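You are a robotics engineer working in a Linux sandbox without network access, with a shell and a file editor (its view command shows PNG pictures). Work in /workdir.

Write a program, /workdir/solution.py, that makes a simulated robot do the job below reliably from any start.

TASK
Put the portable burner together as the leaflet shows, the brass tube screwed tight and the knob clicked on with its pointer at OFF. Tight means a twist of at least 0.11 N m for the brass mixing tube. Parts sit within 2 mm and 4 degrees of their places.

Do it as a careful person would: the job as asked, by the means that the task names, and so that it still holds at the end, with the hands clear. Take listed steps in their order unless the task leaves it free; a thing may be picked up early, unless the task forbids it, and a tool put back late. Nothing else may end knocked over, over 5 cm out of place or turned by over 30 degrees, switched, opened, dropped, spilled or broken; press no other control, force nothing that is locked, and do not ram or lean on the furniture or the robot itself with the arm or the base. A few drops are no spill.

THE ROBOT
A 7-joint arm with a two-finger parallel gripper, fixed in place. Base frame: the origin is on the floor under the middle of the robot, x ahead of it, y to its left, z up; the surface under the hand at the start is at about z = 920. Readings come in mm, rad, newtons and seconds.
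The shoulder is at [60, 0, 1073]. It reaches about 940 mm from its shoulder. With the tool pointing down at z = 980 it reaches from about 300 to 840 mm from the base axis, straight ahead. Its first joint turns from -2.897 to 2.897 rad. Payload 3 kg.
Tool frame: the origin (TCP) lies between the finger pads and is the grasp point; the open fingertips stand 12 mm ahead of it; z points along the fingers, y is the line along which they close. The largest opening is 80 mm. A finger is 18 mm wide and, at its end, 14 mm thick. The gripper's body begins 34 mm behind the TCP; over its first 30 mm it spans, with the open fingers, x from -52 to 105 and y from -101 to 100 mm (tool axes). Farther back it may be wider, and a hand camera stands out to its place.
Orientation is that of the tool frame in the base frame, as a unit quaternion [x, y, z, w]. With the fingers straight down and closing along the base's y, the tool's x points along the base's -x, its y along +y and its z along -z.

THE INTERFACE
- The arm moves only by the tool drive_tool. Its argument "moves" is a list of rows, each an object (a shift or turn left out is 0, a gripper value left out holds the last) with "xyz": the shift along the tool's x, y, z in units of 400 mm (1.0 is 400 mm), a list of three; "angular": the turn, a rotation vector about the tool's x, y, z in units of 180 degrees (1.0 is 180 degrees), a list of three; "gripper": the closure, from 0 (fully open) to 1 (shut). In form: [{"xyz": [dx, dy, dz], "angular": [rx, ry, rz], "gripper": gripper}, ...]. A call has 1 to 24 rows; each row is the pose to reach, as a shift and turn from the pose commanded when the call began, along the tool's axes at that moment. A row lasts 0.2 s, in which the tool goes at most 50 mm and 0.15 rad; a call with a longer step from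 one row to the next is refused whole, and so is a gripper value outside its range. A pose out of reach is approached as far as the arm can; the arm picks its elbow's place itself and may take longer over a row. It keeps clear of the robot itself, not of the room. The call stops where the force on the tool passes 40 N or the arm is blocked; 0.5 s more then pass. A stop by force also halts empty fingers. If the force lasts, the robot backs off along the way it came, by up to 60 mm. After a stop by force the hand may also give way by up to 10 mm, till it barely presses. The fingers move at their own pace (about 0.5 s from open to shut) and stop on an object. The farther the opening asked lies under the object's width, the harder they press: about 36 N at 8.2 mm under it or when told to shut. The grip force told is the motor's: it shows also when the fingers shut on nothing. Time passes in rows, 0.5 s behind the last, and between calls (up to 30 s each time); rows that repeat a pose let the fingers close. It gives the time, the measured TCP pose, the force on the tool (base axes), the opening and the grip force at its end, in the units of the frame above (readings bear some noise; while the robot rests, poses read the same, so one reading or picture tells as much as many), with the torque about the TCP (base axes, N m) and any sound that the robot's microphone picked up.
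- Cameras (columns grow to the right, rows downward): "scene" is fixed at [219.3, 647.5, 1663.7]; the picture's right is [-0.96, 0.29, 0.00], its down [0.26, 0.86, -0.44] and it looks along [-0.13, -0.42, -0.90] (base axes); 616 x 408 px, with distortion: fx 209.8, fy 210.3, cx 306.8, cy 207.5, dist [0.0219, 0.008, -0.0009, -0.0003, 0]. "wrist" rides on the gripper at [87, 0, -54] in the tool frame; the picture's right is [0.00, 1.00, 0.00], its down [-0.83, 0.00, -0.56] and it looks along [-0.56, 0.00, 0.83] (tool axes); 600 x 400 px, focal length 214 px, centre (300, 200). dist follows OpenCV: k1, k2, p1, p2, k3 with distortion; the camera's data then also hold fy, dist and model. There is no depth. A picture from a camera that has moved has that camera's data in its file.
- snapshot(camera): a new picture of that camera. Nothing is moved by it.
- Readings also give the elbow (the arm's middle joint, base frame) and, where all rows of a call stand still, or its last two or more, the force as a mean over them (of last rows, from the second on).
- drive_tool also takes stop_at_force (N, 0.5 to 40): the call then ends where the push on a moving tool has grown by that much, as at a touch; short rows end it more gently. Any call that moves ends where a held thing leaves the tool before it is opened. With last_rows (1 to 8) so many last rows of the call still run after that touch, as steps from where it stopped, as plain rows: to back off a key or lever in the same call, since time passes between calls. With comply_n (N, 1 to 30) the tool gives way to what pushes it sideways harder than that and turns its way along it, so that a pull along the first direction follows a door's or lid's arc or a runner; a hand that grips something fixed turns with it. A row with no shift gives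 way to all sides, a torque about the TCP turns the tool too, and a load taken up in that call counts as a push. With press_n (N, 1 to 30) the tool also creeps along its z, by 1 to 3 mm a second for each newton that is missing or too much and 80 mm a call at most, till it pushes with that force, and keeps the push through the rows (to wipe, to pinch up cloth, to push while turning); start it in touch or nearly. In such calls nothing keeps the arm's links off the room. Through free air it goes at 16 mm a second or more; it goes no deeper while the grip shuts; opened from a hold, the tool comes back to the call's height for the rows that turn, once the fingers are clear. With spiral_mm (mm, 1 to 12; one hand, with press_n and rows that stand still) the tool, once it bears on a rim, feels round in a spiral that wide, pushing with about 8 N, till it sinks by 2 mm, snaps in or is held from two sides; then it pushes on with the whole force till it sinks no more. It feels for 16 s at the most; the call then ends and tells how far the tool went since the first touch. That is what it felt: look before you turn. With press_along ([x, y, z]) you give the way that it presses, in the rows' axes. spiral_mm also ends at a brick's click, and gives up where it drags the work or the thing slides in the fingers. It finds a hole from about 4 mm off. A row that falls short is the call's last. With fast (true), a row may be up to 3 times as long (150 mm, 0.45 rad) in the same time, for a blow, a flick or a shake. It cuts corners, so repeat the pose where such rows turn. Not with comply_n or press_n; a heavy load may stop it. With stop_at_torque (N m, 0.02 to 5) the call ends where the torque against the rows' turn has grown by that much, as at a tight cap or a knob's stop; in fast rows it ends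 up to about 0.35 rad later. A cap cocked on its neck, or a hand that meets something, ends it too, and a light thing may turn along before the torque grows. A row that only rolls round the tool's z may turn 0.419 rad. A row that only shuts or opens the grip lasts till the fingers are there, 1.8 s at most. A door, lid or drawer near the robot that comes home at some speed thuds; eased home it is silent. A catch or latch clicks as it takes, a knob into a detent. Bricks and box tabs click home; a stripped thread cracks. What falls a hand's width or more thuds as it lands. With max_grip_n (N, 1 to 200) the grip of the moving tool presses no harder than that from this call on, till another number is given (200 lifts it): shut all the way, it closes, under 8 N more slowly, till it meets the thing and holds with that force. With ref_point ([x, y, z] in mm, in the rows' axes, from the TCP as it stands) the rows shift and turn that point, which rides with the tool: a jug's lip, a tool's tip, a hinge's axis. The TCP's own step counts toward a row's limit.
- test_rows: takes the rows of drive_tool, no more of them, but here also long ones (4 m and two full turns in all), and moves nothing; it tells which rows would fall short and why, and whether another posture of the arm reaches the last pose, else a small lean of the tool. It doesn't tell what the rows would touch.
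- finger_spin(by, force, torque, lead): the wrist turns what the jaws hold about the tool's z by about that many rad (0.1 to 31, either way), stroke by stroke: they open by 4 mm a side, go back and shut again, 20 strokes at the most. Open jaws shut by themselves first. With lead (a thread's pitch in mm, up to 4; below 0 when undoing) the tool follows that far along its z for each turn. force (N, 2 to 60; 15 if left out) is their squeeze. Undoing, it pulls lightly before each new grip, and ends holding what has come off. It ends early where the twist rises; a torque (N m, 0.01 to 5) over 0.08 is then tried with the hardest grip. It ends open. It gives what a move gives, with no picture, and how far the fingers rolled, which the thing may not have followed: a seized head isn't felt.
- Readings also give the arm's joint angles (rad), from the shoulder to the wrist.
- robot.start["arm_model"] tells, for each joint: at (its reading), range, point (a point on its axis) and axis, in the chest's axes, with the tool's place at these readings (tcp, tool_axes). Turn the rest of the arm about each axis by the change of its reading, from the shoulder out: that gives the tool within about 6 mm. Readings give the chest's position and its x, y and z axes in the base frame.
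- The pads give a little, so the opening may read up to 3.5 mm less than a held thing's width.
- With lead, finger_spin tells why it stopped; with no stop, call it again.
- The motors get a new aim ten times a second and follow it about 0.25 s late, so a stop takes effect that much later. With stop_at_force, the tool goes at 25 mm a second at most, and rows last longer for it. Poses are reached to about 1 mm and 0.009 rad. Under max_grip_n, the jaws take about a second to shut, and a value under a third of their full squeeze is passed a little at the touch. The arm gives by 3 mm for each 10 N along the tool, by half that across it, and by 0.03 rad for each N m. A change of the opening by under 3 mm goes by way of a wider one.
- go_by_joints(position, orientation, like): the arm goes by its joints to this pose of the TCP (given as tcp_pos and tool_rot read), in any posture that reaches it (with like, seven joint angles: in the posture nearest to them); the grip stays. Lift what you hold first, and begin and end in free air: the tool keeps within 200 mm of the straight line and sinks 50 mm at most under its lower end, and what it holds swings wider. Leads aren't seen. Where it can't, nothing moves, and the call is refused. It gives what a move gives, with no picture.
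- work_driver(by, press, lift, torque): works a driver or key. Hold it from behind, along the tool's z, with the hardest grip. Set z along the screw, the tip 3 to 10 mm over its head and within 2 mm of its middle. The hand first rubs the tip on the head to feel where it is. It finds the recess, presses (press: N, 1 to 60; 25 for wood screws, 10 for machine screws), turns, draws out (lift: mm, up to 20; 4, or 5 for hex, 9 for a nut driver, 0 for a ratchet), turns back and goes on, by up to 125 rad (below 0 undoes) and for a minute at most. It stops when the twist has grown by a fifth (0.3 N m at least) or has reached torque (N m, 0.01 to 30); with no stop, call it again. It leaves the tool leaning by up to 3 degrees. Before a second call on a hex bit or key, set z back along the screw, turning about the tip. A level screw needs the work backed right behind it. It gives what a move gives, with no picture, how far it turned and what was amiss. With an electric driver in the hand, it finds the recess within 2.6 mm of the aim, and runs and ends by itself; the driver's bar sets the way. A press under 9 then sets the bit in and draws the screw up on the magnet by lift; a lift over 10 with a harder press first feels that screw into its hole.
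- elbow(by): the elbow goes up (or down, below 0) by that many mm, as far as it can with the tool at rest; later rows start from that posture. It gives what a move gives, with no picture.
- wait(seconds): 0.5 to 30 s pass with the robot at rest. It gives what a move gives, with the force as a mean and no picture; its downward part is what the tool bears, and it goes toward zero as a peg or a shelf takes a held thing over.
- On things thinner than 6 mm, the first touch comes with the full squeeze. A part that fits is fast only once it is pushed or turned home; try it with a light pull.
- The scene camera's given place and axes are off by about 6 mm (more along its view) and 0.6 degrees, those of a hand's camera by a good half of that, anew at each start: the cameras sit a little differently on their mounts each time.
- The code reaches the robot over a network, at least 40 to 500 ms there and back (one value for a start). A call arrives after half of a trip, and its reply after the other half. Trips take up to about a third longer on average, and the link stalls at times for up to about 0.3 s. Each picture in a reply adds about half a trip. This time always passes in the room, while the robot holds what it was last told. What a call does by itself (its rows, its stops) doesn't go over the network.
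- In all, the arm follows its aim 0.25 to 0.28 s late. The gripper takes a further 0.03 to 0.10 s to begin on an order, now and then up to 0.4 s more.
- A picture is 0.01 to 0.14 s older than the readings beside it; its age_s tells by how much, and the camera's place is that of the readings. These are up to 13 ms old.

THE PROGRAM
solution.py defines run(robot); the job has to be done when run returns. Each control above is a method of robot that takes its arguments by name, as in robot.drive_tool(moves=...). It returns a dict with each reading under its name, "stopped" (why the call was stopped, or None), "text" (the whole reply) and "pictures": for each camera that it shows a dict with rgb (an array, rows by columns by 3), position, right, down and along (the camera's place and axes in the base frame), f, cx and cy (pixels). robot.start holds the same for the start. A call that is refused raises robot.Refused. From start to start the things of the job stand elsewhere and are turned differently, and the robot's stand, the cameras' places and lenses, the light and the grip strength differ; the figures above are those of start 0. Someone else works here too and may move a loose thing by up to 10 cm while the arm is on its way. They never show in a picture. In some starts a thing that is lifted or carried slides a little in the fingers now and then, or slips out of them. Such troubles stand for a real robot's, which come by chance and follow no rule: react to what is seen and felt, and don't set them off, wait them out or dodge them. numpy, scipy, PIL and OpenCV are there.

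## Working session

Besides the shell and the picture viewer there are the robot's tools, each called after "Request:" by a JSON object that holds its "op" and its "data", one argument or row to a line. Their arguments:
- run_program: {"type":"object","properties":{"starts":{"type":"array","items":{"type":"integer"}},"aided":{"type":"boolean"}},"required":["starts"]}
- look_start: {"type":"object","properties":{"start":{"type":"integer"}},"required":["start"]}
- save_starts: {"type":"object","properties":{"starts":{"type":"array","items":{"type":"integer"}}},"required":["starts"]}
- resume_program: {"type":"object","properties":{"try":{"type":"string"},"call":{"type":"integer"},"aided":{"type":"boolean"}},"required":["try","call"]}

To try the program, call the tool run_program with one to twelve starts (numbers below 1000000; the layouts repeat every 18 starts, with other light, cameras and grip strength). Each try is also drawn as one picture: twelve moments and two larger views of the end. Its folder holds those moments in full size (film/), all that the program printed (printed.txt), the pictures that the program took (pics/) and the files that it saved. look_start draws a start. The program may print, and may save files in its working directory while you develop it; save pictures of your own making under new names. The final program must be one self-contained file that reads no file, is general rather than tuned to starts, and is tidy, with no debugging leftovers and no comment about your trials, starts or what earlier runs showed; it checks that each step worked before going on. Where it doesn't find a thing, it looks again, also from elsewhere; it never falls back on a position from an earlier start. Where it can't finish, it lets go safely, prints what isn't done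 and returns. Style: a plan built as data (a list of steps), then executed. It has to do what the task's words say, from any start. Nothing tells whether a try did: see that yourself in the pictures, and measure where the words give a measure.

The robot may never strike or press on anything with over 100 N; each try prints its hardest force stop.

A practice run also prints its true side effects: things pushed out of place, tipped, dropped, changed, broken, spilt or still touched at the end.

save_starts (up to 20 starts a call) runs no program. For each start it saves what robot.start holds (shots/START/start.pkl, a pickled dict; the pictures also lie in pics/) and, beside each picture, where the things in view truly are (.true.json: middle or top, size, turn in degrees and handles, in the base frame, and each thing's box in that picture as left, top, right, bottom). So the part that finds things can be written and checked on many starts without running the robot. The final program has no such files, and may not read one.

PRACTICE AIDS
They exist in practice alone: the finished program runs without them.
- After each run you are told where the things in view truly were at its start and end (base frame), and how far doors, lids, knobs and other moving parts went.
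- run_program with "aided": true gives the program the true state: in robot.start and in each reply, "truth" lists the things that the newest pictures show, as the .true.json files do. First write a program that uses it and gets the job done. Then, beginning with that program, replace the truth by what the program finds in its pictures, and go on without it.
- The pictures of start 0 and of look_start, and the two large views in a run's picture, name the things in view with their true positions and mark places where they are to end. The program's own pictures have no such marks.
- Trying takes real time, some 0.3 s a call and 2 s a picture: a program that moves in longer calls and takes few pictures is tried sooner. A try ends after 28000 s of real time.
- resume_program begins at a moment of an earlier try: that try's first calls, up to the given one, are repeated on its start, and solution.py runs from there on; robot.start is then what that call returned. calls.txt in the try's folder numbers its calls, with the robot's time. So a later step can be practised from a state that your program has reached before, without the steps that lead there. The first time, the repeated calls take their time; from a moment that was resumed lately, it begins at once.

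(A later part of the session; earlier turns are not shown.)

```bash
cd /workdir && wc -l src/*.py dev/*.py && cat src/00_head.py src/05_paint.py src/10_solids.py src/15_models.py
```

```text
   72 src/00_head.py
   29 src/05_paint.py
  120 src/10_solids.py
  112 src/15_models.py
  149 src/20_vision.py
   95 src/22_search.py
   31 src/25_relief.py
   80 src/27_scene.py
  122 src/30_arm.py
   71 src/35_plan.py
   38 src/45_steps.py
  326 src/50_job.py
   49 dev/ba.py
   61 dev/base.py
   57 dev/dbg.py
   15 dev/e1.py
   30 dev/e10.py
   15 dev/e11.py
   14 dev/e12.py
   27 dev/e2.py
   21 dev/e3.py
   37 dev/e4.py
   23 dev/e5.py
    9 dev/e6.py
    7 dev/e7.py
   41 dev/e8.py
    7 dev/e9.py
  100 dev/lib.py
   80 dev/log.py
   34 dev/meas.py
   19 dev/mont.py
   21 dev/ortho.py
   20 dev/t_find.py
   26 dev/t_plan.py
 1958 total
"""Puts the portable burner together as its leaflet shows.

Every part is found by fitting its outline to the hand camera's pictures, is
measured again in the fingers, set down by feel and checked in its place.
Lengths are in mm, angles in degrees, poses are 4 x 4 matrices.
"""
from copy import copy
from dataclasses import dataclass

import cv2
import numpy as np
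from scipy import ndimage
from scipy.spatial.transform import Rotation


# ---------------------------------------------------------------- poses

def pose(xyz=(0, 0, 0), turn=(0, 0, 0)):
    """A shift and a rotation vector in degrees, as a matrix."""
    T = np.eye(4)
    T[:3, :3] = Rotation.from_rotvec(np.radians(turn)).as_matrix()
    T[:3, 3] = xyz
    return T


def flat(x, y, z, yaw=0.0):
    return pose((x, y, z), (0, 0, yaw))


def inv(T):
    return np.linalg.inv(T)


def apply(T, points):
    return np.asarray(points, float) @ T[:3, :3].T + T[:3, 3]


def turn_of(T):
    return np.degrees(Rotation.from_matrix(T[:3, :3]).as_rotvec())


def yaw_of(T):
    return np.degrees(np.arctan2(T[1, 0], T[0, 0]))


def tilt_of(T):
    return np.degrees(np.arccos(np.clip(T[2, 2], -1, 1)))


def wrap(angle):
    return (angle + 180) % 360 - 180


def unit(v):
    v = np.asarray(v, float)
    return v / np.maximum(np.linalg.norm(v, axis=-1, keepdims=True), 1e-9)


def heading(angle):
    a = np.radians(angle)
    return np.stack([np.cos(a), np.sin(a), 0 * a], -1)


def shifted(T, by):
    return pose(by) @ T


def apart(A, B):
    """The level distance between two poses."""
    return np.linalg.norm(A[:2, 3] - B[:2, 3])


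# ---------------------------------------------------------------- paints

COUNTER, IRON, BRASS, BORE, STEEL, RIM, SHADE, WOOD, WHITE, RED, BLUE, HIDDEN = range(12)

GREY, YELLOWNESS, REDNESS = (0.33, 0.34, 0.33), (0.25, 0.15, -1.0), (0.6, -0.6, -0.4)

# A paint's least and greatest lightness and warmth, as logarithms of the ratio to the counter around it.
TINTS = {COUNTER: (-0.7, 0.5, -0.2, 0.25), IRON: (-9, 0.1, -9, -0.06), BRASS: (-9, 9, 0.3, 9),
         RIM: (0.1, 9, -9, 0), SHADE: (-9, 9, -9, -0.03), WHITE: (0.1, 9, -9, 0)}


def contrast_table():
    """For two paints: the mix of red, green and blue that is higher on the first than on the second."""
    table = np.zeros((HIDDEN + 1, HIDDEN + 1, 3))
    pairs = [(p, IRON, GREY) for p in (STEEL, RIM, WHITE)]
    pairs += [(BRASS, p, YELLOWNESS) for p in (COUNTER, STEEL, RIM, SHADE, BLUE, WHITE)]
    pairs += [(BRASS, p, (0.8, 0.3, -0.5)) for p in (IRON, BORE)]
    pairs += [(COUNTER, IRON, (1.2, 0.3, -0.8)), (WOOD, IRON, (0.7, 0.3, 0)), (WOOD, COUNTER, (0.8, 0.2, -1.0)),
              (RIM, SHADE, GREY), (RIM, COUNTER, (-0.3, 0.2, 0.8)), (RED, STEEL, REDNESS),
              (WHITE, COUNTER, GREY), (WHITE, BLUE, (0.7, 0.3, 0)), (BLUE, COUNTER, (-0.8, 0, 0.7)),
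              (BLUE, IRON, (-0.3, 0.2, 0.8))]
    for high, low, mix in pairs:
        table[high, low], table[low, high] = mix, np.negative(mix)
    return table


CONTRAST = contrast_table()


# ---------------------------------------------------------------- shapes

class Spun:
    """A closed (radius, height) outline spun about z; a paint for each of its sides."""

    def __init__(self, outline, paint, at=np.eye(4)):
        self.a = np.array(outline, float)
        self.b = np.roll(self.a, -1, 0)
        self.paints = np.broadcast_to(paint, len(self.a))
        self.at = at

    def hit(self, eye, rays):
        """How far each ray goes till it meets the solid, and the paint there."""
        far = np.full((len(self.a), len(rays)), np.inf)
        for k, ((r0, z0), (r1, z1)) in enumerate(zip(self.a, self.b)):
            if z0 == z1:
                t = (z0 - eye[2]) / rays[:, 2]
                r = np.linalg.norm(eye[:2] + t[:, None] * rays[:, :2], axis=1)
                far[k] = np.where(((r - r0) * (r - r1) <= 0) & (t > 0), t, np.inf)
            elif r0 or r1:
                slope = (r1 - r0) / (z1 - z0)
                r, dr = r0 + slope * (eye[2] - z0), slope * rays[:, 2]
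                a = (rays[:, :2] ** 2).sum(1) - dr ** 2
                b = rays[:, :2] @ eye[:2] - r * dr
                root = np.sqrt(b * b - a * (eye[:2] @ eye[:2] - r * r))
                for t in ((-b - root) / a, (-b + root) / a):
                    z = eye[2] + t * rays[:, 2]
                    far[k] = np.where(((z - z0) * (z - z1) <= 0) & (t > 0) & (t < far[k]), t, far[k])
        return far.min(0), self.paints[far.argmin(0)]

    def edges(self, eye, spacing):
        """Points and directions along its rims and along its sides as the eye sees them."""
        points, along = [], []
        for (r0, z0), (r1, z1) in zip(self.a, self.b):
            if r0 > 0:
                angles = np.linspace(0, 360, int(np.clip(2 * np.pi * r0 / spacing, 16, 120)), endpoint=False)
                points.append(r0 * heading(angles) + (0, 0, z0))
                along.append(heading(angles + 90))
            if r0 == r1 and 0 < r0 < np.hypot(*eye[:2]) and z1 - z0 > 2:
                heights = np.arange(z0 + 1, z1 - 0.5, spacing)
                for side in (-1, 1):
                    angle = np.arctan2(eye[1], eye[0]) + side * np.arccos(r0 / np.hypot(*eye[:2]))
                    points.append(r0 * heading(np.degrees(angle)) + np.outer(heights, (0, 0, 1)))
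                    along.append(np.tile((0.0, 0, 1), (len(heights), 1)))
        return np.concatenate(points), np.concatenate(along)


class Plate:
    """A closed (x, z) outline, drawn out along y to the given thickness."""

    def __init__(self, outline, thick, paint, at=np.eye(4)):
        self.a = np.array(outline, float)
        self.b = np.roll(self.a, -1, 0)
        self.half, self.paint, self.at = thick / 2, paint, at

    def hit(self, eye, rays):
        far = np.full(len(rays), np.inf)
        t_face = (np.copysign(self.half, eye[1]) - eye[1]) / rays[:, 1]
        x, z = eye[0] + t_face * rays[:, 0], eye[2] + t_face * rays[:, 2]
        on_face = np.zeros(len(rays), bool)
        for (x0, z0), (x1, z1) in zip(self.a, self.b):
            on_face ^= ((z0 > z) != (z1 > z)) & (x < x0 + (z - z0) * (x1 - x0) / (z1 - z0))
            cross = rays[:, 0] * (z1 - z0) - rays[:, 2] * (x1 - x0)
            t = ((x0 - eye[0]) * (z1 - z0) - (z0 - eye[2]) * (x1 - x0)) / cross
            s = ((x0 - eye[0]) * rays[:, 2] - (z0 - eye[2]) * rays[:, 0]) / cross
            met = (s >= 0) & (s <= 1) & (t > 0) & (t < far) & (abs(eye[1] + t * rays[:, 1]) <= self.half)
            far = np.where(met, t, far)
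        far = np.where(on_face & (t_face > 0) & (t_face < far), t_face, far)
        return far, np.full(len(rays), self.paint)

    def edges(self, eye, spacing):
        lines = []
        for (x0, z0), (x1, z1) in zip(self.a, self.b):
            h = self.half
            lines += [((x0, y, z0), (x1, y, z1)) for y in (-h, h)] + [((x0, -h, z0), (x0, h, z0))]
        points, along = [np.zeros((0, 3))], [np.zeros((0, 3))]
        for start, end in np.array(lines):
            length = np.linalg.norm(end - start)
            if length > 2.5:
                n = int(np.clip(length / spacing, 1, 30))
                share = 0.5 + (np.arange(n) + 0.5 - n / 2) / n * (length - 2) / length
                points.append(start + np.outer(share, end - start))
                along.append(np.tile(unit(end - start), (n, 1)))
        return np.concatenate(points), np.concatenate(along)


def block(x0, x1, thick, z0, z1, paint, at=np.eye(4)):
    return Plate([(x0, z0), (x1, z0), (x1, z1), (x0, z1)], thick, paint, at)


def disc(radius, z0, z1, paint, at=np.eye(4)):
    return Spun([(0, z0), (radius, z0), (radius, z1), (0, z1)], paint, at)


def moved(shape, T):
    solids = [copy(solid) for solid in shape]
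    for solid in solids:
        solid.at = T @ solid.at
    return solids


def rim_points(shape, spacing):
    """Points along all edges of a shape."""
    return np.concatenate([apply(solid.at, solid.edges(np.zeros(3), spacing)[0]) for solid in shape])


def cast(eye, rays, bodies):
    """For each ray: the distance to the first thing met, its paint and its index in bodies."""
    far = np.full(len(rays), np.inf)
    paint, owner = np.full(len(rays), COUNTER), np.full(len(rays), -1)
    with np.errstate(all="ignore"):
        for k, (shape, T) in enumerate(bodies):
            for solid in shape:
                back = inv(T @ solid.at)
                t, p = solid.hit(apply(back, eye), rays @ back[:3, :3].T)
                nearer = t < far
                far[nearer], paint[nearer], owner[nearer] = t[nearer], p[nearer], k
    return far, paint, owner


# ---------------------------------------------------------------- the hand

CAMERA_ON_TOOL = pose((86.45, 0, -53.8), (0, -34.2, 0)) @ pose(turn=(0, 0, 90))
POINT_DOWN = pose(turn=(0, 180, 0))
SHOULDER = np.array([60.0, 0, 1073])
FINGERTIP = 12.0


def gripper_shape(gap):
    """What the hand hides in its own camera's pictures, with a little to spare."""
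    finger = [(-1, 13), (15.5, 13), (17, -6), (28, -22), (28, -36), (12, -36), (10, -20), (-1, -7)]
    finger = np.add(finger, (gap / 2, 0))
    return [Plate(finger, 22, HIDDEN, flat(0, 0, 0, side)) for side in (90, -90)] + [
        block(-30, 24, 220, -100, -31, HIDDEN)]


def box_points(xs, ys, zs, spacing=6):
    """A lattice of points on the faces of a box."""
    axes = [np.linspace(low, high, int((high - low) / spacing) + 2) for low, high in (xs, ys, zs)]
    points = np.stack(np.meshgrid(*axes), -1).reshape(-1, 3)
    return points[((points == points.min(0)) | (points == points.max(0))).any(1)]


def finger_points(gap):
    one = np.concatenate([box_points((-9, 9), (gap / 2, gap / 2 + thick), zs)
                          for thick, zs in ((14, (-6, 12)), (20, (-14, -6)), (26, (-34, -14)))])
    return np.concatenate([one, one * (1, -1, 1)])


HAND_POINTS = np.concatenate([
    box_points((-18, 18), (-101, 101), (-52, -34), 8),    # body
    box_points((-22, 22), (-101, 101), (-75, -52), 12),
    box_points((-31, 31), (-101, 101), (-105, -75), 20),
    box_points((-52, -22), (-16, 16), (-80, -44), 8),     # box on its back
    box_points((22, 75), (-8, 8), (-90, -62), 8),         # camera's arm
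    box_points((69, 109), (-14, 14), (-75, -48), 8),      # camera
    box_points((80, 100), (-14, 14), (-48, -38), 8),
    rim_points([disc(46, -270, -100, HIDDEN)], 12)])      # wrist


# ---------------------------------------------------------------- the things

TABLE_Z = 920.0
CASE_Z = TABLE_Z + 58
SLOT_ANGLES = (315, 225, 45, 135)
ALL_ROUND = tuple(range(0, 360, 5))
LYING = pose(turn=(-90, 0, 0))


@dataclass(eq=False)
class Kind:
    """A kind of thing: its shape and, if only some of that is to be searched for, that pattern."""
    name: str
    shape: list
    pattern: list = None


@dataclass(eq=False)
class Part(Kind):
    """A kind of thing that gets picked up. Its frame lies in its foot."""
    spot: tuple = None        # where the middle between the fingertips goes
    width: float = 0          # between the pads
    opening: float = 0        # of the fingers as they come down
    release: float = 0        # by how much they open to let go
    yaws: tuple = (0, 180)    # that the hand may have against the part
    turns: tuple = ALL_ROUND  # that leave the part the same


# The case's frame lies in the foot of the jet, with y pointing from the valve stem to the jet.
SLOTS = [block(84.8, 119.3, 16.6, 0.4, 13.3, IRON, flat(0, 0, 0, angle)) for angle in SLOT_ANGLES]
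JET = [Spun([(31, 0), (39, 0), (39, 12), (31, 12)], STEEL), disc(3.4, 0, 13, BRASS)]
HOUSING = [block(-118, 118, 258, TABLE_Z - CASE_Z, 0, STEEL, flat(0, -19, 0))]
OFF_MARK = (0, -90.3, 1)
CASE = Kind("case", SLOTS + JET + HOUSING + [
    Plate([(0, -96.1), (4.5, -87.4), (-4.5, -87.4)], 0.2, RED, flat(0, 0, 0.9) @ LYING),
    Plate(8.6 * heading(np.arange(30, 390, 60))[:, :2], 3.6, BRASS, flat(0, 0, 2.3) @ LYING)], SLOTS + HOUSING)

REST_SLOTS = [flat(78 * sx, 27 * sy, 12, 90 - 90 * sx) for sx in (-1, 1) for sy in (-1, 1)]
REST_BOARD = [block(-100, 100, 89, 0, 12, WOOD)]
REST = Kind("finger rest", REST_BOARD + [block(-21, 21, 23, 0, 13, WOOD, T) for T in REST_SLOTS], REST_BOARD)

LEAFLET = Kind("leaflet", [Plate([(0, 0), (0, 3), (127, 266), (188, 0)], 420, WHITE, flat(0, 0, 0, 90))])
WALL = Kind("wall", [block(0, 400, 3000, -200, 900, BLUE)],
            [block(0, 40, 400, 0, 0.5, BLUE), block(12, 80, 440, 0, 1, HIDDEN)])
HOB = Kind("hob", [block(-600, 300, 185, 0, 58, HIDDEN, flat(0, 107, 0)),
                   block(-600, 300, 400, 0, 230, HIDDEN, flat(0, 400, 0))],
           [block(-200, 200, 40, 0, 4, IRON, flat(0, 20, 0)), block(-220, 220, 80, 0, 5, HIDDEN, flat(0, 52, 0))])

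TUBE = Part("brass mixing tube", [Spun([(4, 0), (11, 0), (11, 26.5), (9.5, 28), (4, 28)], [BRASS] * 4 + [BORE])],
            spot=(0, 0, 12), width=21.4, opening=38, release=10, yaws=(0,))
DRIP_RING = Part("drip ring", [Spun([(41.8, 0), (75.8, 0), (75.8, 15.8), (72.5, 15.8), (72.5, 3), (44, 3), (44, 7.3),
                                     (41.8, 7.3)], IRON)],
                 spot=(0, 73.8, 5.8), width=2, opening=16, release=7)
LARGE_CROWN = Part("large burner crown", [Spun([(28.3, 0), (30.5, 0), (30.5, 6), (48, 6), (48, 24), (43.5, 24), (43.5, 13),
                                                (33.2, 13), (33.2, 24), (28.3, 24)],
                                               [SHADE] * 4 + [RIM] + [SHADE] * 3 + [RIM, SHADE])],
                   spot=(0, 37.6, 14), width=20.4, opening=36, release=3.4)
CAP_RING = Part("cap ring", [Spun([(28.7, 6.5), (36, 6.5), (36, 0), (41, 0), (41, 6.5), (48.9, 6.5), (48.9, 12.3),
                                   (47, 14), (28.7, 14)], IRON)],
                spot=(0, 38.2, 7), width=21.2, opening=36, release=3.4)
SMALL_CROWN = Part("small burner crown", [disc(17, 0, 28, BRASS)],
                   spot=(0, 0, 19), width=33.6, opening=48, release=8, yaws=(0,))
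SMALL_CAP = Part("small burner cap", [Spun([(0, 0), (11, 0), (11, 7), (18.9, 7), (18.9, 13.4), (17.4, 15), (0, 15)], IRON)],
                 spot=(0, 0, 6), width=36.7, opening=51, release=8, yaws=(0,))
WOK_FINGER = Part("wok support finger", [Plate([(-12.8, 0), (12.8, 0), (12.8, 82.5), (11.3, 83.8), (2.4, 83.8), (-57, 64.4),
                                                (-57, 58.3), (-10.5, 58.3), (-7.6, 55.3), (-12.8, 13)], 7.7, IRON)],
                  spot=(-2, 0, 58), width=8, opening=22, release=12, turns=(0,))
KNOB_BODY = [Spun([(0, 0), (17.8, 0), (17.8, 20.2), (16.3, 21.7), (0, 21.7)], IRON)]
KNOB = Part("gas knob", KNOB_BODY + [block(0.2, 16.1, 4.8, 21.6, 22, WHITE)], KNOB_BODY,
            spot=(0, 0, 11), width=35, opening=49, release=9, yaws=ALL_ROUND, turns=(0,))
```

```bash
cd /workdir && cat src/20_vision.py src/22_search.py
```

```text
# ---------------------------------------------------------------- fitting outlines to pictures

class View:
    """One picture of the hand's camera, with the tool's pose and opening."""

    def __init__(self, picture, mount, gap):
        self.rgb = np.asarray(picture["rgb"], np.float32)
        left, _, right = np.linalg.svd(np.stack([picture[k] for k in ("right", "down", "along")], 1))
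        self.given = pose(picture["position"])
        self.given[:3, :3] = left @ right
        self.camera = self.given @ mount
        self.focal = picture["f"]
        self.centre = np.array([picture["cx"], picture["cy"]]) - 0.5
        self.tool = self.given @ inv(CAMERA_ON_TOOL)
        self.own = [(gripper_shape(gap), self.tool)]

    @property
    def eye(self):
        return self.camera[:3, 3]

    def pixels(self, points, camera=None):
        q = apply(inv(self.camera if camera is None else camera), points)
        return q[..., :2] / np.maximum(q[..., 2:], 1.0) * self.focal + self.centre

    def rays(self, pixels):
        return unit(np.c_[(pixels - self.centre) / self.focal, np.ones(len(pixels))]) @ self.camera[:3, :3].T

    def slopes(self, blur):
        """The colours' change along columns and rows, as a share of the brightness there."""
        soft = cv2.GaussianBlur(self.rgb, (0, 0), blur)
        return np.stack(np.gradient(soft, axis=(1, 0)), 2) / (20 + soft.mean(2))[..., None, None]

    def within(self, pixels, margin=3):
        return ((pixels > margin) & (pixels < np.array(self.rgb.shape[1::-1]) - 1 - margin)).all(-1)

    def colours(self, pixels, image=None):
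        image = self.rgb if image is None else image
        at = np.clip(pixels, -9, 9999).reshape(-1, 2).astype(np.float32)
        count = len(at)
        at = np.resize(at, (count // 1024 + 1, 1024, 2))
        found = cv2.remap(image, at, None, cv2.INTER_LINEAR, borderMode=cv2.BORDER_REPLICATE)
        return found.reshape(-1, *image.shape[2:])[:count].reshape(pixels.shape[:-1] + image.shape[2:])


class Outline:
    """Those edges of a body that show in a view as a change of paint."""

    def __init__(self, view, shape, T, others=(), spacing=2.0, whole=False):
        self.view = view
        points, along = [], []
        for solid in shape:
            p, a = solid.edges(apply(inv(T @ solid.at), view.eye), spacing)
            points.append(apply(solid.at, p))
            along.append(a @ solid.at[:3, :3].T)
        points, along = np.concatenate(points), np.concatenate(along)
        sight = apply(T, points) - view.eye
        depth = np.linalg.norm(sight, axis=1)
        across = unit(np.cross(sight, along @ T[:3, :3].T)) * (depth / view.focal)[:, None]
        bodies = [(shape, T)] + ([] if whole else list(others) + view.own)
        clear = 1.0 if whole else 2.2
        rays = unit(np.concatenate([sight + k * across for k in (0.15, -0.15, clear, -clear)]))
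        far, paint, owner = (a.reshape(4, -1) for a in cast(view.eye, rays, bodies))
        first = far[:2].argmin(0), np.arange(len(points))
        mix = CONTRAST[paint[0], paint[1]]
        keep = (owner[first] == 0) & (abs(far[first] - depth) < 4) & mix.any(1)
        keep &= (paint[0] == paint[2]) & (paint[1] == paint[3]) & (whole | view.within(view.pixels(sight + view.eye), 5))
        self.points, self.along, self.mix = points[keep], along[keep], mix[keep]
        self.across = across[keep] @ T[:3, :3]

    def normals(self, T, camera=None):
        """The way across each edge in the picture, towards the side that its mix makes higher."""
        at, along, side = (self.view.pixels(apply(T, self.points + step), camera)
                           for step in (0, 0.1 * self.along, self.across))
        normal = unit(along - at)[:, ::-1] * (1, -1)
        return normal * np.sign(((side - at) * normal).sum(1))[:, None]

    def search(self, T, reach, camera=None):
        """Looks across each edge for its step in colour, up to reach pixels away."""
        at = self.view.pixels(apply(T, self.points), camera)
        self.normal = self.normals(T, camera)
        along = self.normal[:, ::-1] * (1, -1)
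        steps = np.arange(-reach - 2, reach + 2.1, 0.5)
        line = at[:, None] + steps[:, None] * self.normal[:, None]
        colour = sum(self.view.colours(line + k * along[:, None]) for k in (-1, 0, 1)) / 3
        rise = 2 * ndimage.gaussian_filter1d((colour * self.mix[:, None]).sum(2), 1.2, order=1, mode="nearest")
        peak = (rise >= np.roll(rise, 1, 1)) & (rise >= np.roll(rise, -1, 1)) & (abs(steps) <= reach)
        best = np.clip((peak * rise * np.exp(-0.5 * (steps / reach) ** 2)).argmax(1), 1, len(steps) - 2)
        rows = np.arange(len(at))
        before, top, after = (rise[rows, best + k] for k in (-1, 0, 1))
        self.strength = np.where(peak[rows, best], top, 0) / (20 + colour[rows, best].mean(1))
        offset = steps[best] + 0.25 * np.clip((before - after) / np.minimum(before - 2 * top + after, -1e-6), -2, 2)
        self.found = at + offset[:, None] * self.normal
        self.weight = np.clip((self.strength - 0.015) / 0.08, 0, 1)

    def misses(self, T, camera=None):
        return ((self.view.pixels(apply(T, self.points), camera) - self.found) * self.normal).sum(1)


@dataclass
class Fit:
    pose: np.ndarray
    share: float      # of the edge points, the share that lies on a step in colour
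    count: int        # how many edge points showed
    mount: np.ndarray


def fit(views, shape, T, slack, others=(), reaches=(8, 4, 2, 2), mount_slack=None):
    """Fits a body's pose to the views.

    slack is how far each of its three shifts and turns may be off, along its own axes (0: it is known).
    With mount_slack, the camera's seat on the hand is fitted as well.
    """
    slack = np.concatenate([slack, np.zeros(6) if mount_slack is None else mount_slack])
    free = slack > 0

    def unpack(x):
        full = np.zeros(12)
        full[free] = x * slack[free]
        return T @ pose(full[:3], full[3:6]), pose(full[6:9], full[9:])

    def misses(x):
        body, mount = unpack(x)
        return np.concatenate([o.misses(body, o.view.camera @ mount) for o in outlines])

    x, outlines = np.zeros(free.sum()), []
    for k, reach in enumerate(reaches):
        body, mount = unpack(x)
        if k % 2 == 0:
            outlines = [o for o in (Outline(v, shape, body, others) for v in views) if len(o.points)]
            if not outlines:
                return Fit(T, 0.0, 0, np.eye(4))
        for o in outlines:
            o.search(body, reach, o.view.camera @ mount)
        weight = np.concatenate([o.weight for o in outlines])
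        for scale in (reach / 2, reach / 3, reach / 4, reach / 5):
            r = misses(x)
            J = np.stack([misses(x + 0.01 * e) - r for e in np.eye(len(x))], 1) / 0.01
            w = weight / (1 + (r / scale) ** 2) ** 2
            x = x - np.linalg.solve(J.T @ (J * w[:, None]) + np.eye(len(x)), J.T @ (w * r) + x)
    body, mount = unpack(x)
    good = (abs(misses(x)) < 0.9) & (weight > 0.15)
    return Fit(body, good.mean(), len(good), mount)


def best_fit(views, shape, starts, slack, others):
    """Of the fits from several starting poses, the one with the most edge points in place."""
    return max((fit(views, shape, T, slack, others) for T in starts), key=lambda found: found.share * found.count)


# ---------------------------------------------------------------- searching pictures

def depth_map(view, bodies, cell=3):
    """How far the camera sees at each pixel before one of the bodies or the hand is in the way."""
    height, width = view.rgb.shape[:2]
    pixels = np.stack(np.meshgrid(np.arange(1, width, cell), np.arange(1, height, cell)), -1)
    far = cast(view.eye, view.rays(pixels.reshape(-1, 2)), list(bodies) + view.own)[0].reshape(pixels.shape[:2])
    return cv2.resize(np.minimum(far, 1e4), (width, height), interpolation=cv2.INTER_NEAREST)


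def scan(views, shape, others, spots, step, yaws):
    """Tries a standing body at all spots and yaws; gives each spot's best score (1 at most) and yaw."""
    depths = [depth_map(view, others) for view in views]
    blurs = [max(1, 0.4 * step * view.focal / (view.eye[2] - spots[0, 2])) for view in views]
    slopes = [view.slopes(blur) for view, blur in zip(views, blurs)]
    tiles = np.unique(np.round(spots[:, :2] / (30 * step)), axis=0, return_inverse=True)[1].ravel()
    agree, seen = np.zeros((2, len(yaws), len(spots)))
    for t in range(tiles.max() + 1):
        members = np.flatnonzero(tiles == t)
        middle = spots[members].mean(0)
        for k, yaw in enumerate(yaws):
            T = flat(*middle, yaw)
            for view, slope, depth, blur in zip(views, slopes, depths, blurs):
                outline = Outline(view, shape, T, spacing=step, whole=True)
                points = apply(T, outline.points) + (spots[members] - middle)[:, None]
                pixels = view.pixels(points)
                column, row = np.moveaxis(np.clip(pixels + 0.5, 0, np.array(depth.shape[::-1]) - 1).astype(int), -1, 0)
                shows = view.within(pixels) & (np.linalg.norm(points - view.eye, axis=-1) < depth[row, column] + 5)
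                rise = np.einsum("spdc,pc->spd", slope[row, column], outline.mix)
                match = (rise * outline.normals(T)).sum(-1) / (np.linalg.norm(rise, axis=-1) + 0.02 / blur)
                agree[k, members] += (match * shows).sum(1) / max(len(outline.points), 1)
                seen[k, members] += shows.sum(1) / max(len(outline.points), 1)
    score = agree / (seen + 0.25)
    return score.max(0), np.asarray(yaws)[score.argmax(0)]


def peaks(spots, score, yaw, count, gap):
    """The best-scoring poses that lie at least gap apart."""
    score, found = score.copy(), []
    while len(found) < count and score.max() > 0:
        k = score.argmax()
        found.append((score[k], flat(*spots[k], yaw[k])))
        score[np.linalg.norm(spots - spots[k], axis=1) < gap] = 0
    return found


def grid(frame, xs, ys, step, z):
    x, y = np.meshgrid(np.arange(xs[0], xs[1] + 1, step), np.arange(ys[0], ys[1] + 1, step))
    spots = apply(frame, np.stack([x.ravel(), y.ravel(), 0 * x.ravel()], 1))
    spots[:, 2] = z
    return spots


def likeness(views, shape, T, others):
    """How well the colours within and around a body's outline suit its paints, from 0 to 1."""
    tally = {}
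    for view in views:
        corners = view.pixels(apply(T, rim_points(shape, 20)))
        low, high = np.maximum(corners.min(0) - 12, 0), np.minimum(corners.max(0) + 12, view.rgb.shape[1::-1])
        pixels = np.stack(np.meshgrid(np.arange(low[0], high[0]), np.arange(low[1], high[1])), -1)
        if not pixels.size:
            continue
        bodies = [(shape, T)] + list(others) + view.own
        _, paint, owner = (a.reshape(pixels.shape[:2]) for a in cast(view.eye, view.rays(pixels.reshape(-1, 2)), bodies))
        away = ndimage.distance_transform_edt(owner != 0)
        around = (owner < 0) & (away > 4) & (away < 12)
        if not (owner == 0).any() or around.sum() < 20:
            continue
        colour = np.log(view.colours(pixels) + 4)
        ratio = colour - np.median(colour[around], 0)
        light, warm = ratio.mean(2), ratio[..., 0] - ratio[..., 2]
        judged = (owner == 0) | (owner < 0) & (away > 1.5) & (away <= 4)
        for kind, (dark, bright, cold, hot) in TINTS.items():
            suits = (light > dark) & (light < bright) & (warm > cold) & (warm < hot)
            tally.setdefault(kind, []).extend(suits[judged & (paint == kind)])
    return min([np.mean(suits) for suits in tally.values() if len(suits) > 5], default=0.0)


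def turn_to_mark(views, T):
    """Of the four ways that the case may stand on its slots, the one with the red mark at OFF; None if it is hidden."""
    poses = [T @ flat(0, 0, 0, turn) for turn in (0, 90, 180, 270)]
    patch = np.add(OFF_MARK, box_points((-8, 8), (-8, 8), (0, 0), 2))
    red = np.array([[np.log(view.colours(view.pixels(apply(T, patch))) + 20) @ (1, -1, 0) for view in views] for T in poses])
    red = (red.max(2) - np.median(red, 2)).max(1)
    return poses[red.argmax()] if red.max() > 0.15 + np.median(red) else None


def turn_to_pointer(views, T):
    """Turns a knob's pose so that its x lies along the white bar on its top."""
    angles = np.arange(0, 360, 3)
    points = apply(T, np.arange(4, 15, 2)[:, None, None] * heading(angles) + (0, 0, 22))
    light = sum(view.colours(view.pixels(points)).mean((0, 2)) for view in views)
    return T @ flat(0, 0, 0, angles[ndimage.gaussian_filter1d(light, 3, mode="wrap").argmax()])
```

```bash
cd /workdir && cat src/25_relief.py src/27_scene.py src/30_arm.py
```

```text
# ---------------------------------------------------------------- room to move

class Relief:
    """The heights of the bodies as seen from above, grown by each of several margins."""
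    CELL = 2
    CORNER, SIZE = np.array([-400, -1000]), np.array([760, 1000])
    MARGINS = np.array([0, 2, 4, 6, 8, 12, 16, 20])

    def __init__(self, bodies):
        heights = np.zeros(self.SIZE, np.float32)
        for shape, T in bodies:
            rim = apply(T, rim_points(shape, 5))
            (x0, y0), (x1, y1) = self.cells(rim.min(0) - 20), self.cells(rim.max(0) + 20)
            places = np.moveaxis(np.mgrid[x0:x1, y0:y1], 0, -1) * self.CELL + self.CORNER
            eye = np.array([0, 0, 1e6])
            rays = unit(np.c_[places.reshape(-1, 2), np.full(places.size // 2, TABLE_Z)] - eye)
            top = eye[2] + rays[:, 2] * cast(eye, rays, [(shape, T)])[0]
            heights[x0:x1, y0:y1] = np.maximum(heights[x0:x1, y0:y1], top.reshape(places.shape[:2]))
        sizes = 2 * self.MARGINS[1:] // self.CELL + 1
        self.heights = np.stack([cv2.dilate(heights, cv2.getStructuringElement(cv2.MORPH_ELLIPSE, (size, size))) + margin
                                 for size, margin in zip(sizes, self.MARGINS[1:])], -1)

    def cells(self, points):
        return np.clip(np.round((points[..., :2] - self.CORNER) / self.CELL), 0, self.SIZE - 1).astype(int)

    def room(self, points):
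        """For each point, the widest margin that it keeps from the bodies and from the space under them."""
        cells = self.cells(points)
        return self.MARGINS[(points[..., 2:] > self.heights[cells[..., 0], cells[..., 1]]).sum(-1)]


# ---------------------------------------------------------------- what is known of the scene

SURE = 0.47


class Thing:
    """A thing and where it was last seen: in the base frame, or on what carries it."""

    def __init__(self, kind, place=None, on=None):
        self.kind, self.place, self.on = kind, place, on

    @property
    def known(self):
        return self.place is not None and (not isinstance(self.on, Thing) or self.on.known)

    @property
    def pose(self):
        return self.place if self.on is None else self.on.pose @ self.place

    def put(self, T, on=None):
        self.place, self.on = T if on is None else inv(on.pose) @ T, on


class Scene:
    def __init__(self):
        kinds = [CASE, REST, WALL, HOB, LEAFLET, DRIP_RING, LARGE_CROWN, CAP_RING, SMALL_CROWN, TUBE, KNOB, SMALL_CAP]
        self.things = [Thing(kind) for kind in kinds]
        self.case, self.rest = self.things[:2]
        self.things += [Thing(WOK_FINGER, slot, self.rest) for slot in REST_SLOTS]

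    def of(self, kind):
        return [thing for thing in self.things if thing.kind is kind]

    def bodies(self, *but):
        return [(thing.kind.shape, thing.pose) for thing in self.things if thing.known and thing not in but]

    def riders(self, thing):
        return [other for other in self.things if other.on is thing]

    def pattern(self, thing):
        """What to look for: the thing's plainest features and all that it carries."""
        return (thing.kind.pattern or thing.kind.shape) + [
            solid for rider in self.riders(thing) for solid in moved(rider.kind.shape, rider.place)]

    def judge(self, thing, views, T, slack=3):
        """Fits a standing thing near the pose T; gives its pose and how sure that is (None: it doesn't show)."""
        kind, riders = thing.kind, self.riders(thing)
        others = self.bodies(thing, *riders)
        if kind is CASE:
            others += [(rider.kind.shape, T @ rider.place) for rider in riders]
            found = fit(views, kind.shape, T, [slack, slack, 0, 0, 0, slack / 2], others)
        elif kind is WOK_FINGER:
            found = fit(views, kind.shape, T, [2, 2, 0.3, 1, 1, 2], others)
        elif isinstance(kind, Part):
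            found = fit(views, self.pattern(thing), T, [slack, slack, 0, 0, 0, 0], others, (5, 3, 2, 2))
            if kind is KNOB:
                found = fit(views, kind.shape, turn_to_pointer(views, found.pose), [1, 1, 0, 0, 0, 5], others, (3, 2, 2))
            found.share = 0.6 * found.share + 0.4 * likeness(views, kind.shape, found.pose, others)
        else:
            found = fit(views, self.pattern(thing), T, [slack, slack, 0, 0, 0, slack / 2], others)
        return found.pose, found.share if found.count >= 12 else None

    def search(self, thing, views, frame, xs, ys, step=3, yaws=(0,), least=SURE):
        """Looks for a thing within a rectangle of the frame; tells whether it was found."""
        others = self.bodies(thing, *self.riders(thing))
        spots = grid(frame, xs, ys, step, CASE_Z if thing is self.case else TABLE_Z)
        small = isinstance(thing.kind, Part)
        if small:
            spots = spots[Relief(others).room(spots) >= 12]
        score, yaw = scan(views, self.pattern(thing), others, spots, step, yaw_of(frame) + np.asarray(yaws))
        best, found = 0, None
        for match, T in peaks(spots, score, yaw, 5 if small else 1, 15):
            T, sure = self.judge(thing, views, T, step)
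            if match > (0.47 if small else 0.3) and (sure or 0) > least and match * sure > best:
                best, found = match * sure, T
        if found is not None:
            thing.put(found)
        return found is not None


# ---------------------------------------------------------------- moving the arm

REACH = 706


def tool_down(xyz, yaw):
    return flat(*xyz, yaw) @ POINT_DOWN


def tool_yaw(T):
    """The way the hand faces, seen from above: from its camera towards its fingers."""
    return yaw_of(T @ POINT_DOWN)


def bearing(T):
    return np.degrees(np.arctan2(T[1, 3] - SHOULDER[1], T[0, 3] - SHOULDER[0]))


def wrist_turn(T):
    """The hand's yaw against the line from the shoulder; the last joint allows -119 to 209."""
    return wrap(tool_yaw(T) - bearing(T) - 45) + 45


def stretch(T):
    """How far the wrist's middle joint is from the shoulder; the arm allows a little more than REACH."""
    along, across = apply(inv(T), SHOULDER)[2] + 210, np.hypot(*apply(inv(T), SHOULDER)[:2])
    return np.hypot(along, across - 88)


def at_height(T, z):
    """The pose straight above T, leaning outward as far as the arm needs to get there."""
    for lean in range(0, 40, 2):
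        raised = pose(turn=lean * heading(bearing(T) - 90)) @ T
        raised[:3, 3] = *T[:2, 3], z
        if stretch(raised) < REACH - 10:
            break
    return raised


def line(start, goal, pace):
    """Poses along a straight line, gentle at both ends, turning the way the wrist allows."""
    spin = wrist_turn(goal) - wrist_turn(start) + wrap(bearing(goal) - bearing(start))
    lean = turn_of(flat(0, 0, 0, -spin) @ goal @ inv(start))
    way = goal[:3, 3] - start[:3, 3]
    need = max(np.linalg.norm(way) / pace, (abs(spin) + np.linalg.norm(lean)) / 8.3)
    count = 1
    while (steps := np.minimum(np.minimum(np.arange(count), np.arange(count)[::-1]) + 1, 3) / 3).sum() < need:
        count += 1
    poses = []
    for share in np.cumsum(steps) / steps.sum():
        T = flat(0, 0, 0, share * spin) @ pose(turn=share * lean) @ start
        T[:3, 3] = start[:3, 3] + share * way
        poses.append(T)
    return poses


class Arm:
    """The robot, driven by poses in the base frame."""

    def __init__(self, robot):
        self.robot = robot
        self.mount = np.eye(4)
        self.note(robot.start)
        self.aim = self.pose

    def note(self, reply):
        self.reply = reply
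        self.pose = pose(reply["tcp_pos"])
        self.pose[:3, :3] = Rotation.from_quat(reply["tool_rot"]).as_matrix()
        self.gap = reply["finger_gap"]
        self.force = np.array(reply["wrist_force"])
        return reply

    def drive(self, poses, gap=None, **options):
        """Runs through the poses in one call; tells whether it was stopped."""
        rows = []
        for T in poses:
            step = inv(self.aim) @ T
            rows.append({"xyz": (step[:3, 3] / 400).tolist(), "angular": (turn_of(step) / 180).tolist()})
            if gap is not None:
                rows[-1]["gripper"] = float(np.clip(1 - gap / 80, 0, 1))
        reply = self.note(self.robot.drive_tool(moves=rows, **options))
        off = inv(poses[-1]) @ self.pose
        lost = reply["stopped"] or "press_n" in options or np.linalg.norm(off[:3, 3]) > 2.5
        trust = 0.7 if np.linalg.norm(step[:3, 3]) > 60 else 0.35
        self.aim = self.pose if lost else poses[-1] @ pose(trust * off[:3, 3], trust * turn_of(off))
        return bool(reply["stopped"])

    def move(self, goal, pace=42, gap=None, **options):
        """Goes straight to the goal at up to pace mm a row; tells whether it was stopped."""
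        poses = line(self.aim, goal, pace) + [goal]
        while poses:
            if self.drive(poses[:24], gap, **options):
                return True
            poses = line(self.aim, goal, pace) + [goal] if len(poses) > 24 else []
        return False

    def lift(self, by, pace=42, **options):
        return self.move(shifted(self.aim, (0, 0, by)), pace, **options)

    def settle(self, goal):
        """Makes up for what the arm still lacks of a pose that it has nearly reached."""
        for _ in range(2):
            way, turn = (goal - self.aim)[:3, 3], turn_of(goal @ inv(self.aim))
            if np.linalg.norm(way * (1, 1, 0.4)) > 0.25 or np.linalg.norm(turn) > 0.3:
                self.move(goal, 10)

    def open_to(self, gap):
        self.drive([self.aim], gap)

    def call(self, control, **arguments):
        """Uses one of the robot's own controls; gives its reply as text."""
        reply = self.note(getattr(self.robot, control)(**arguments))
        self.aim = self.pose
        return reply["text"]

    def look(self):
        view = View(self.robot.snapshot(camera="wrist")["pictures"]["wrist"], self.mount, self.gap)
        self.pose = view.tool
        return view
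```

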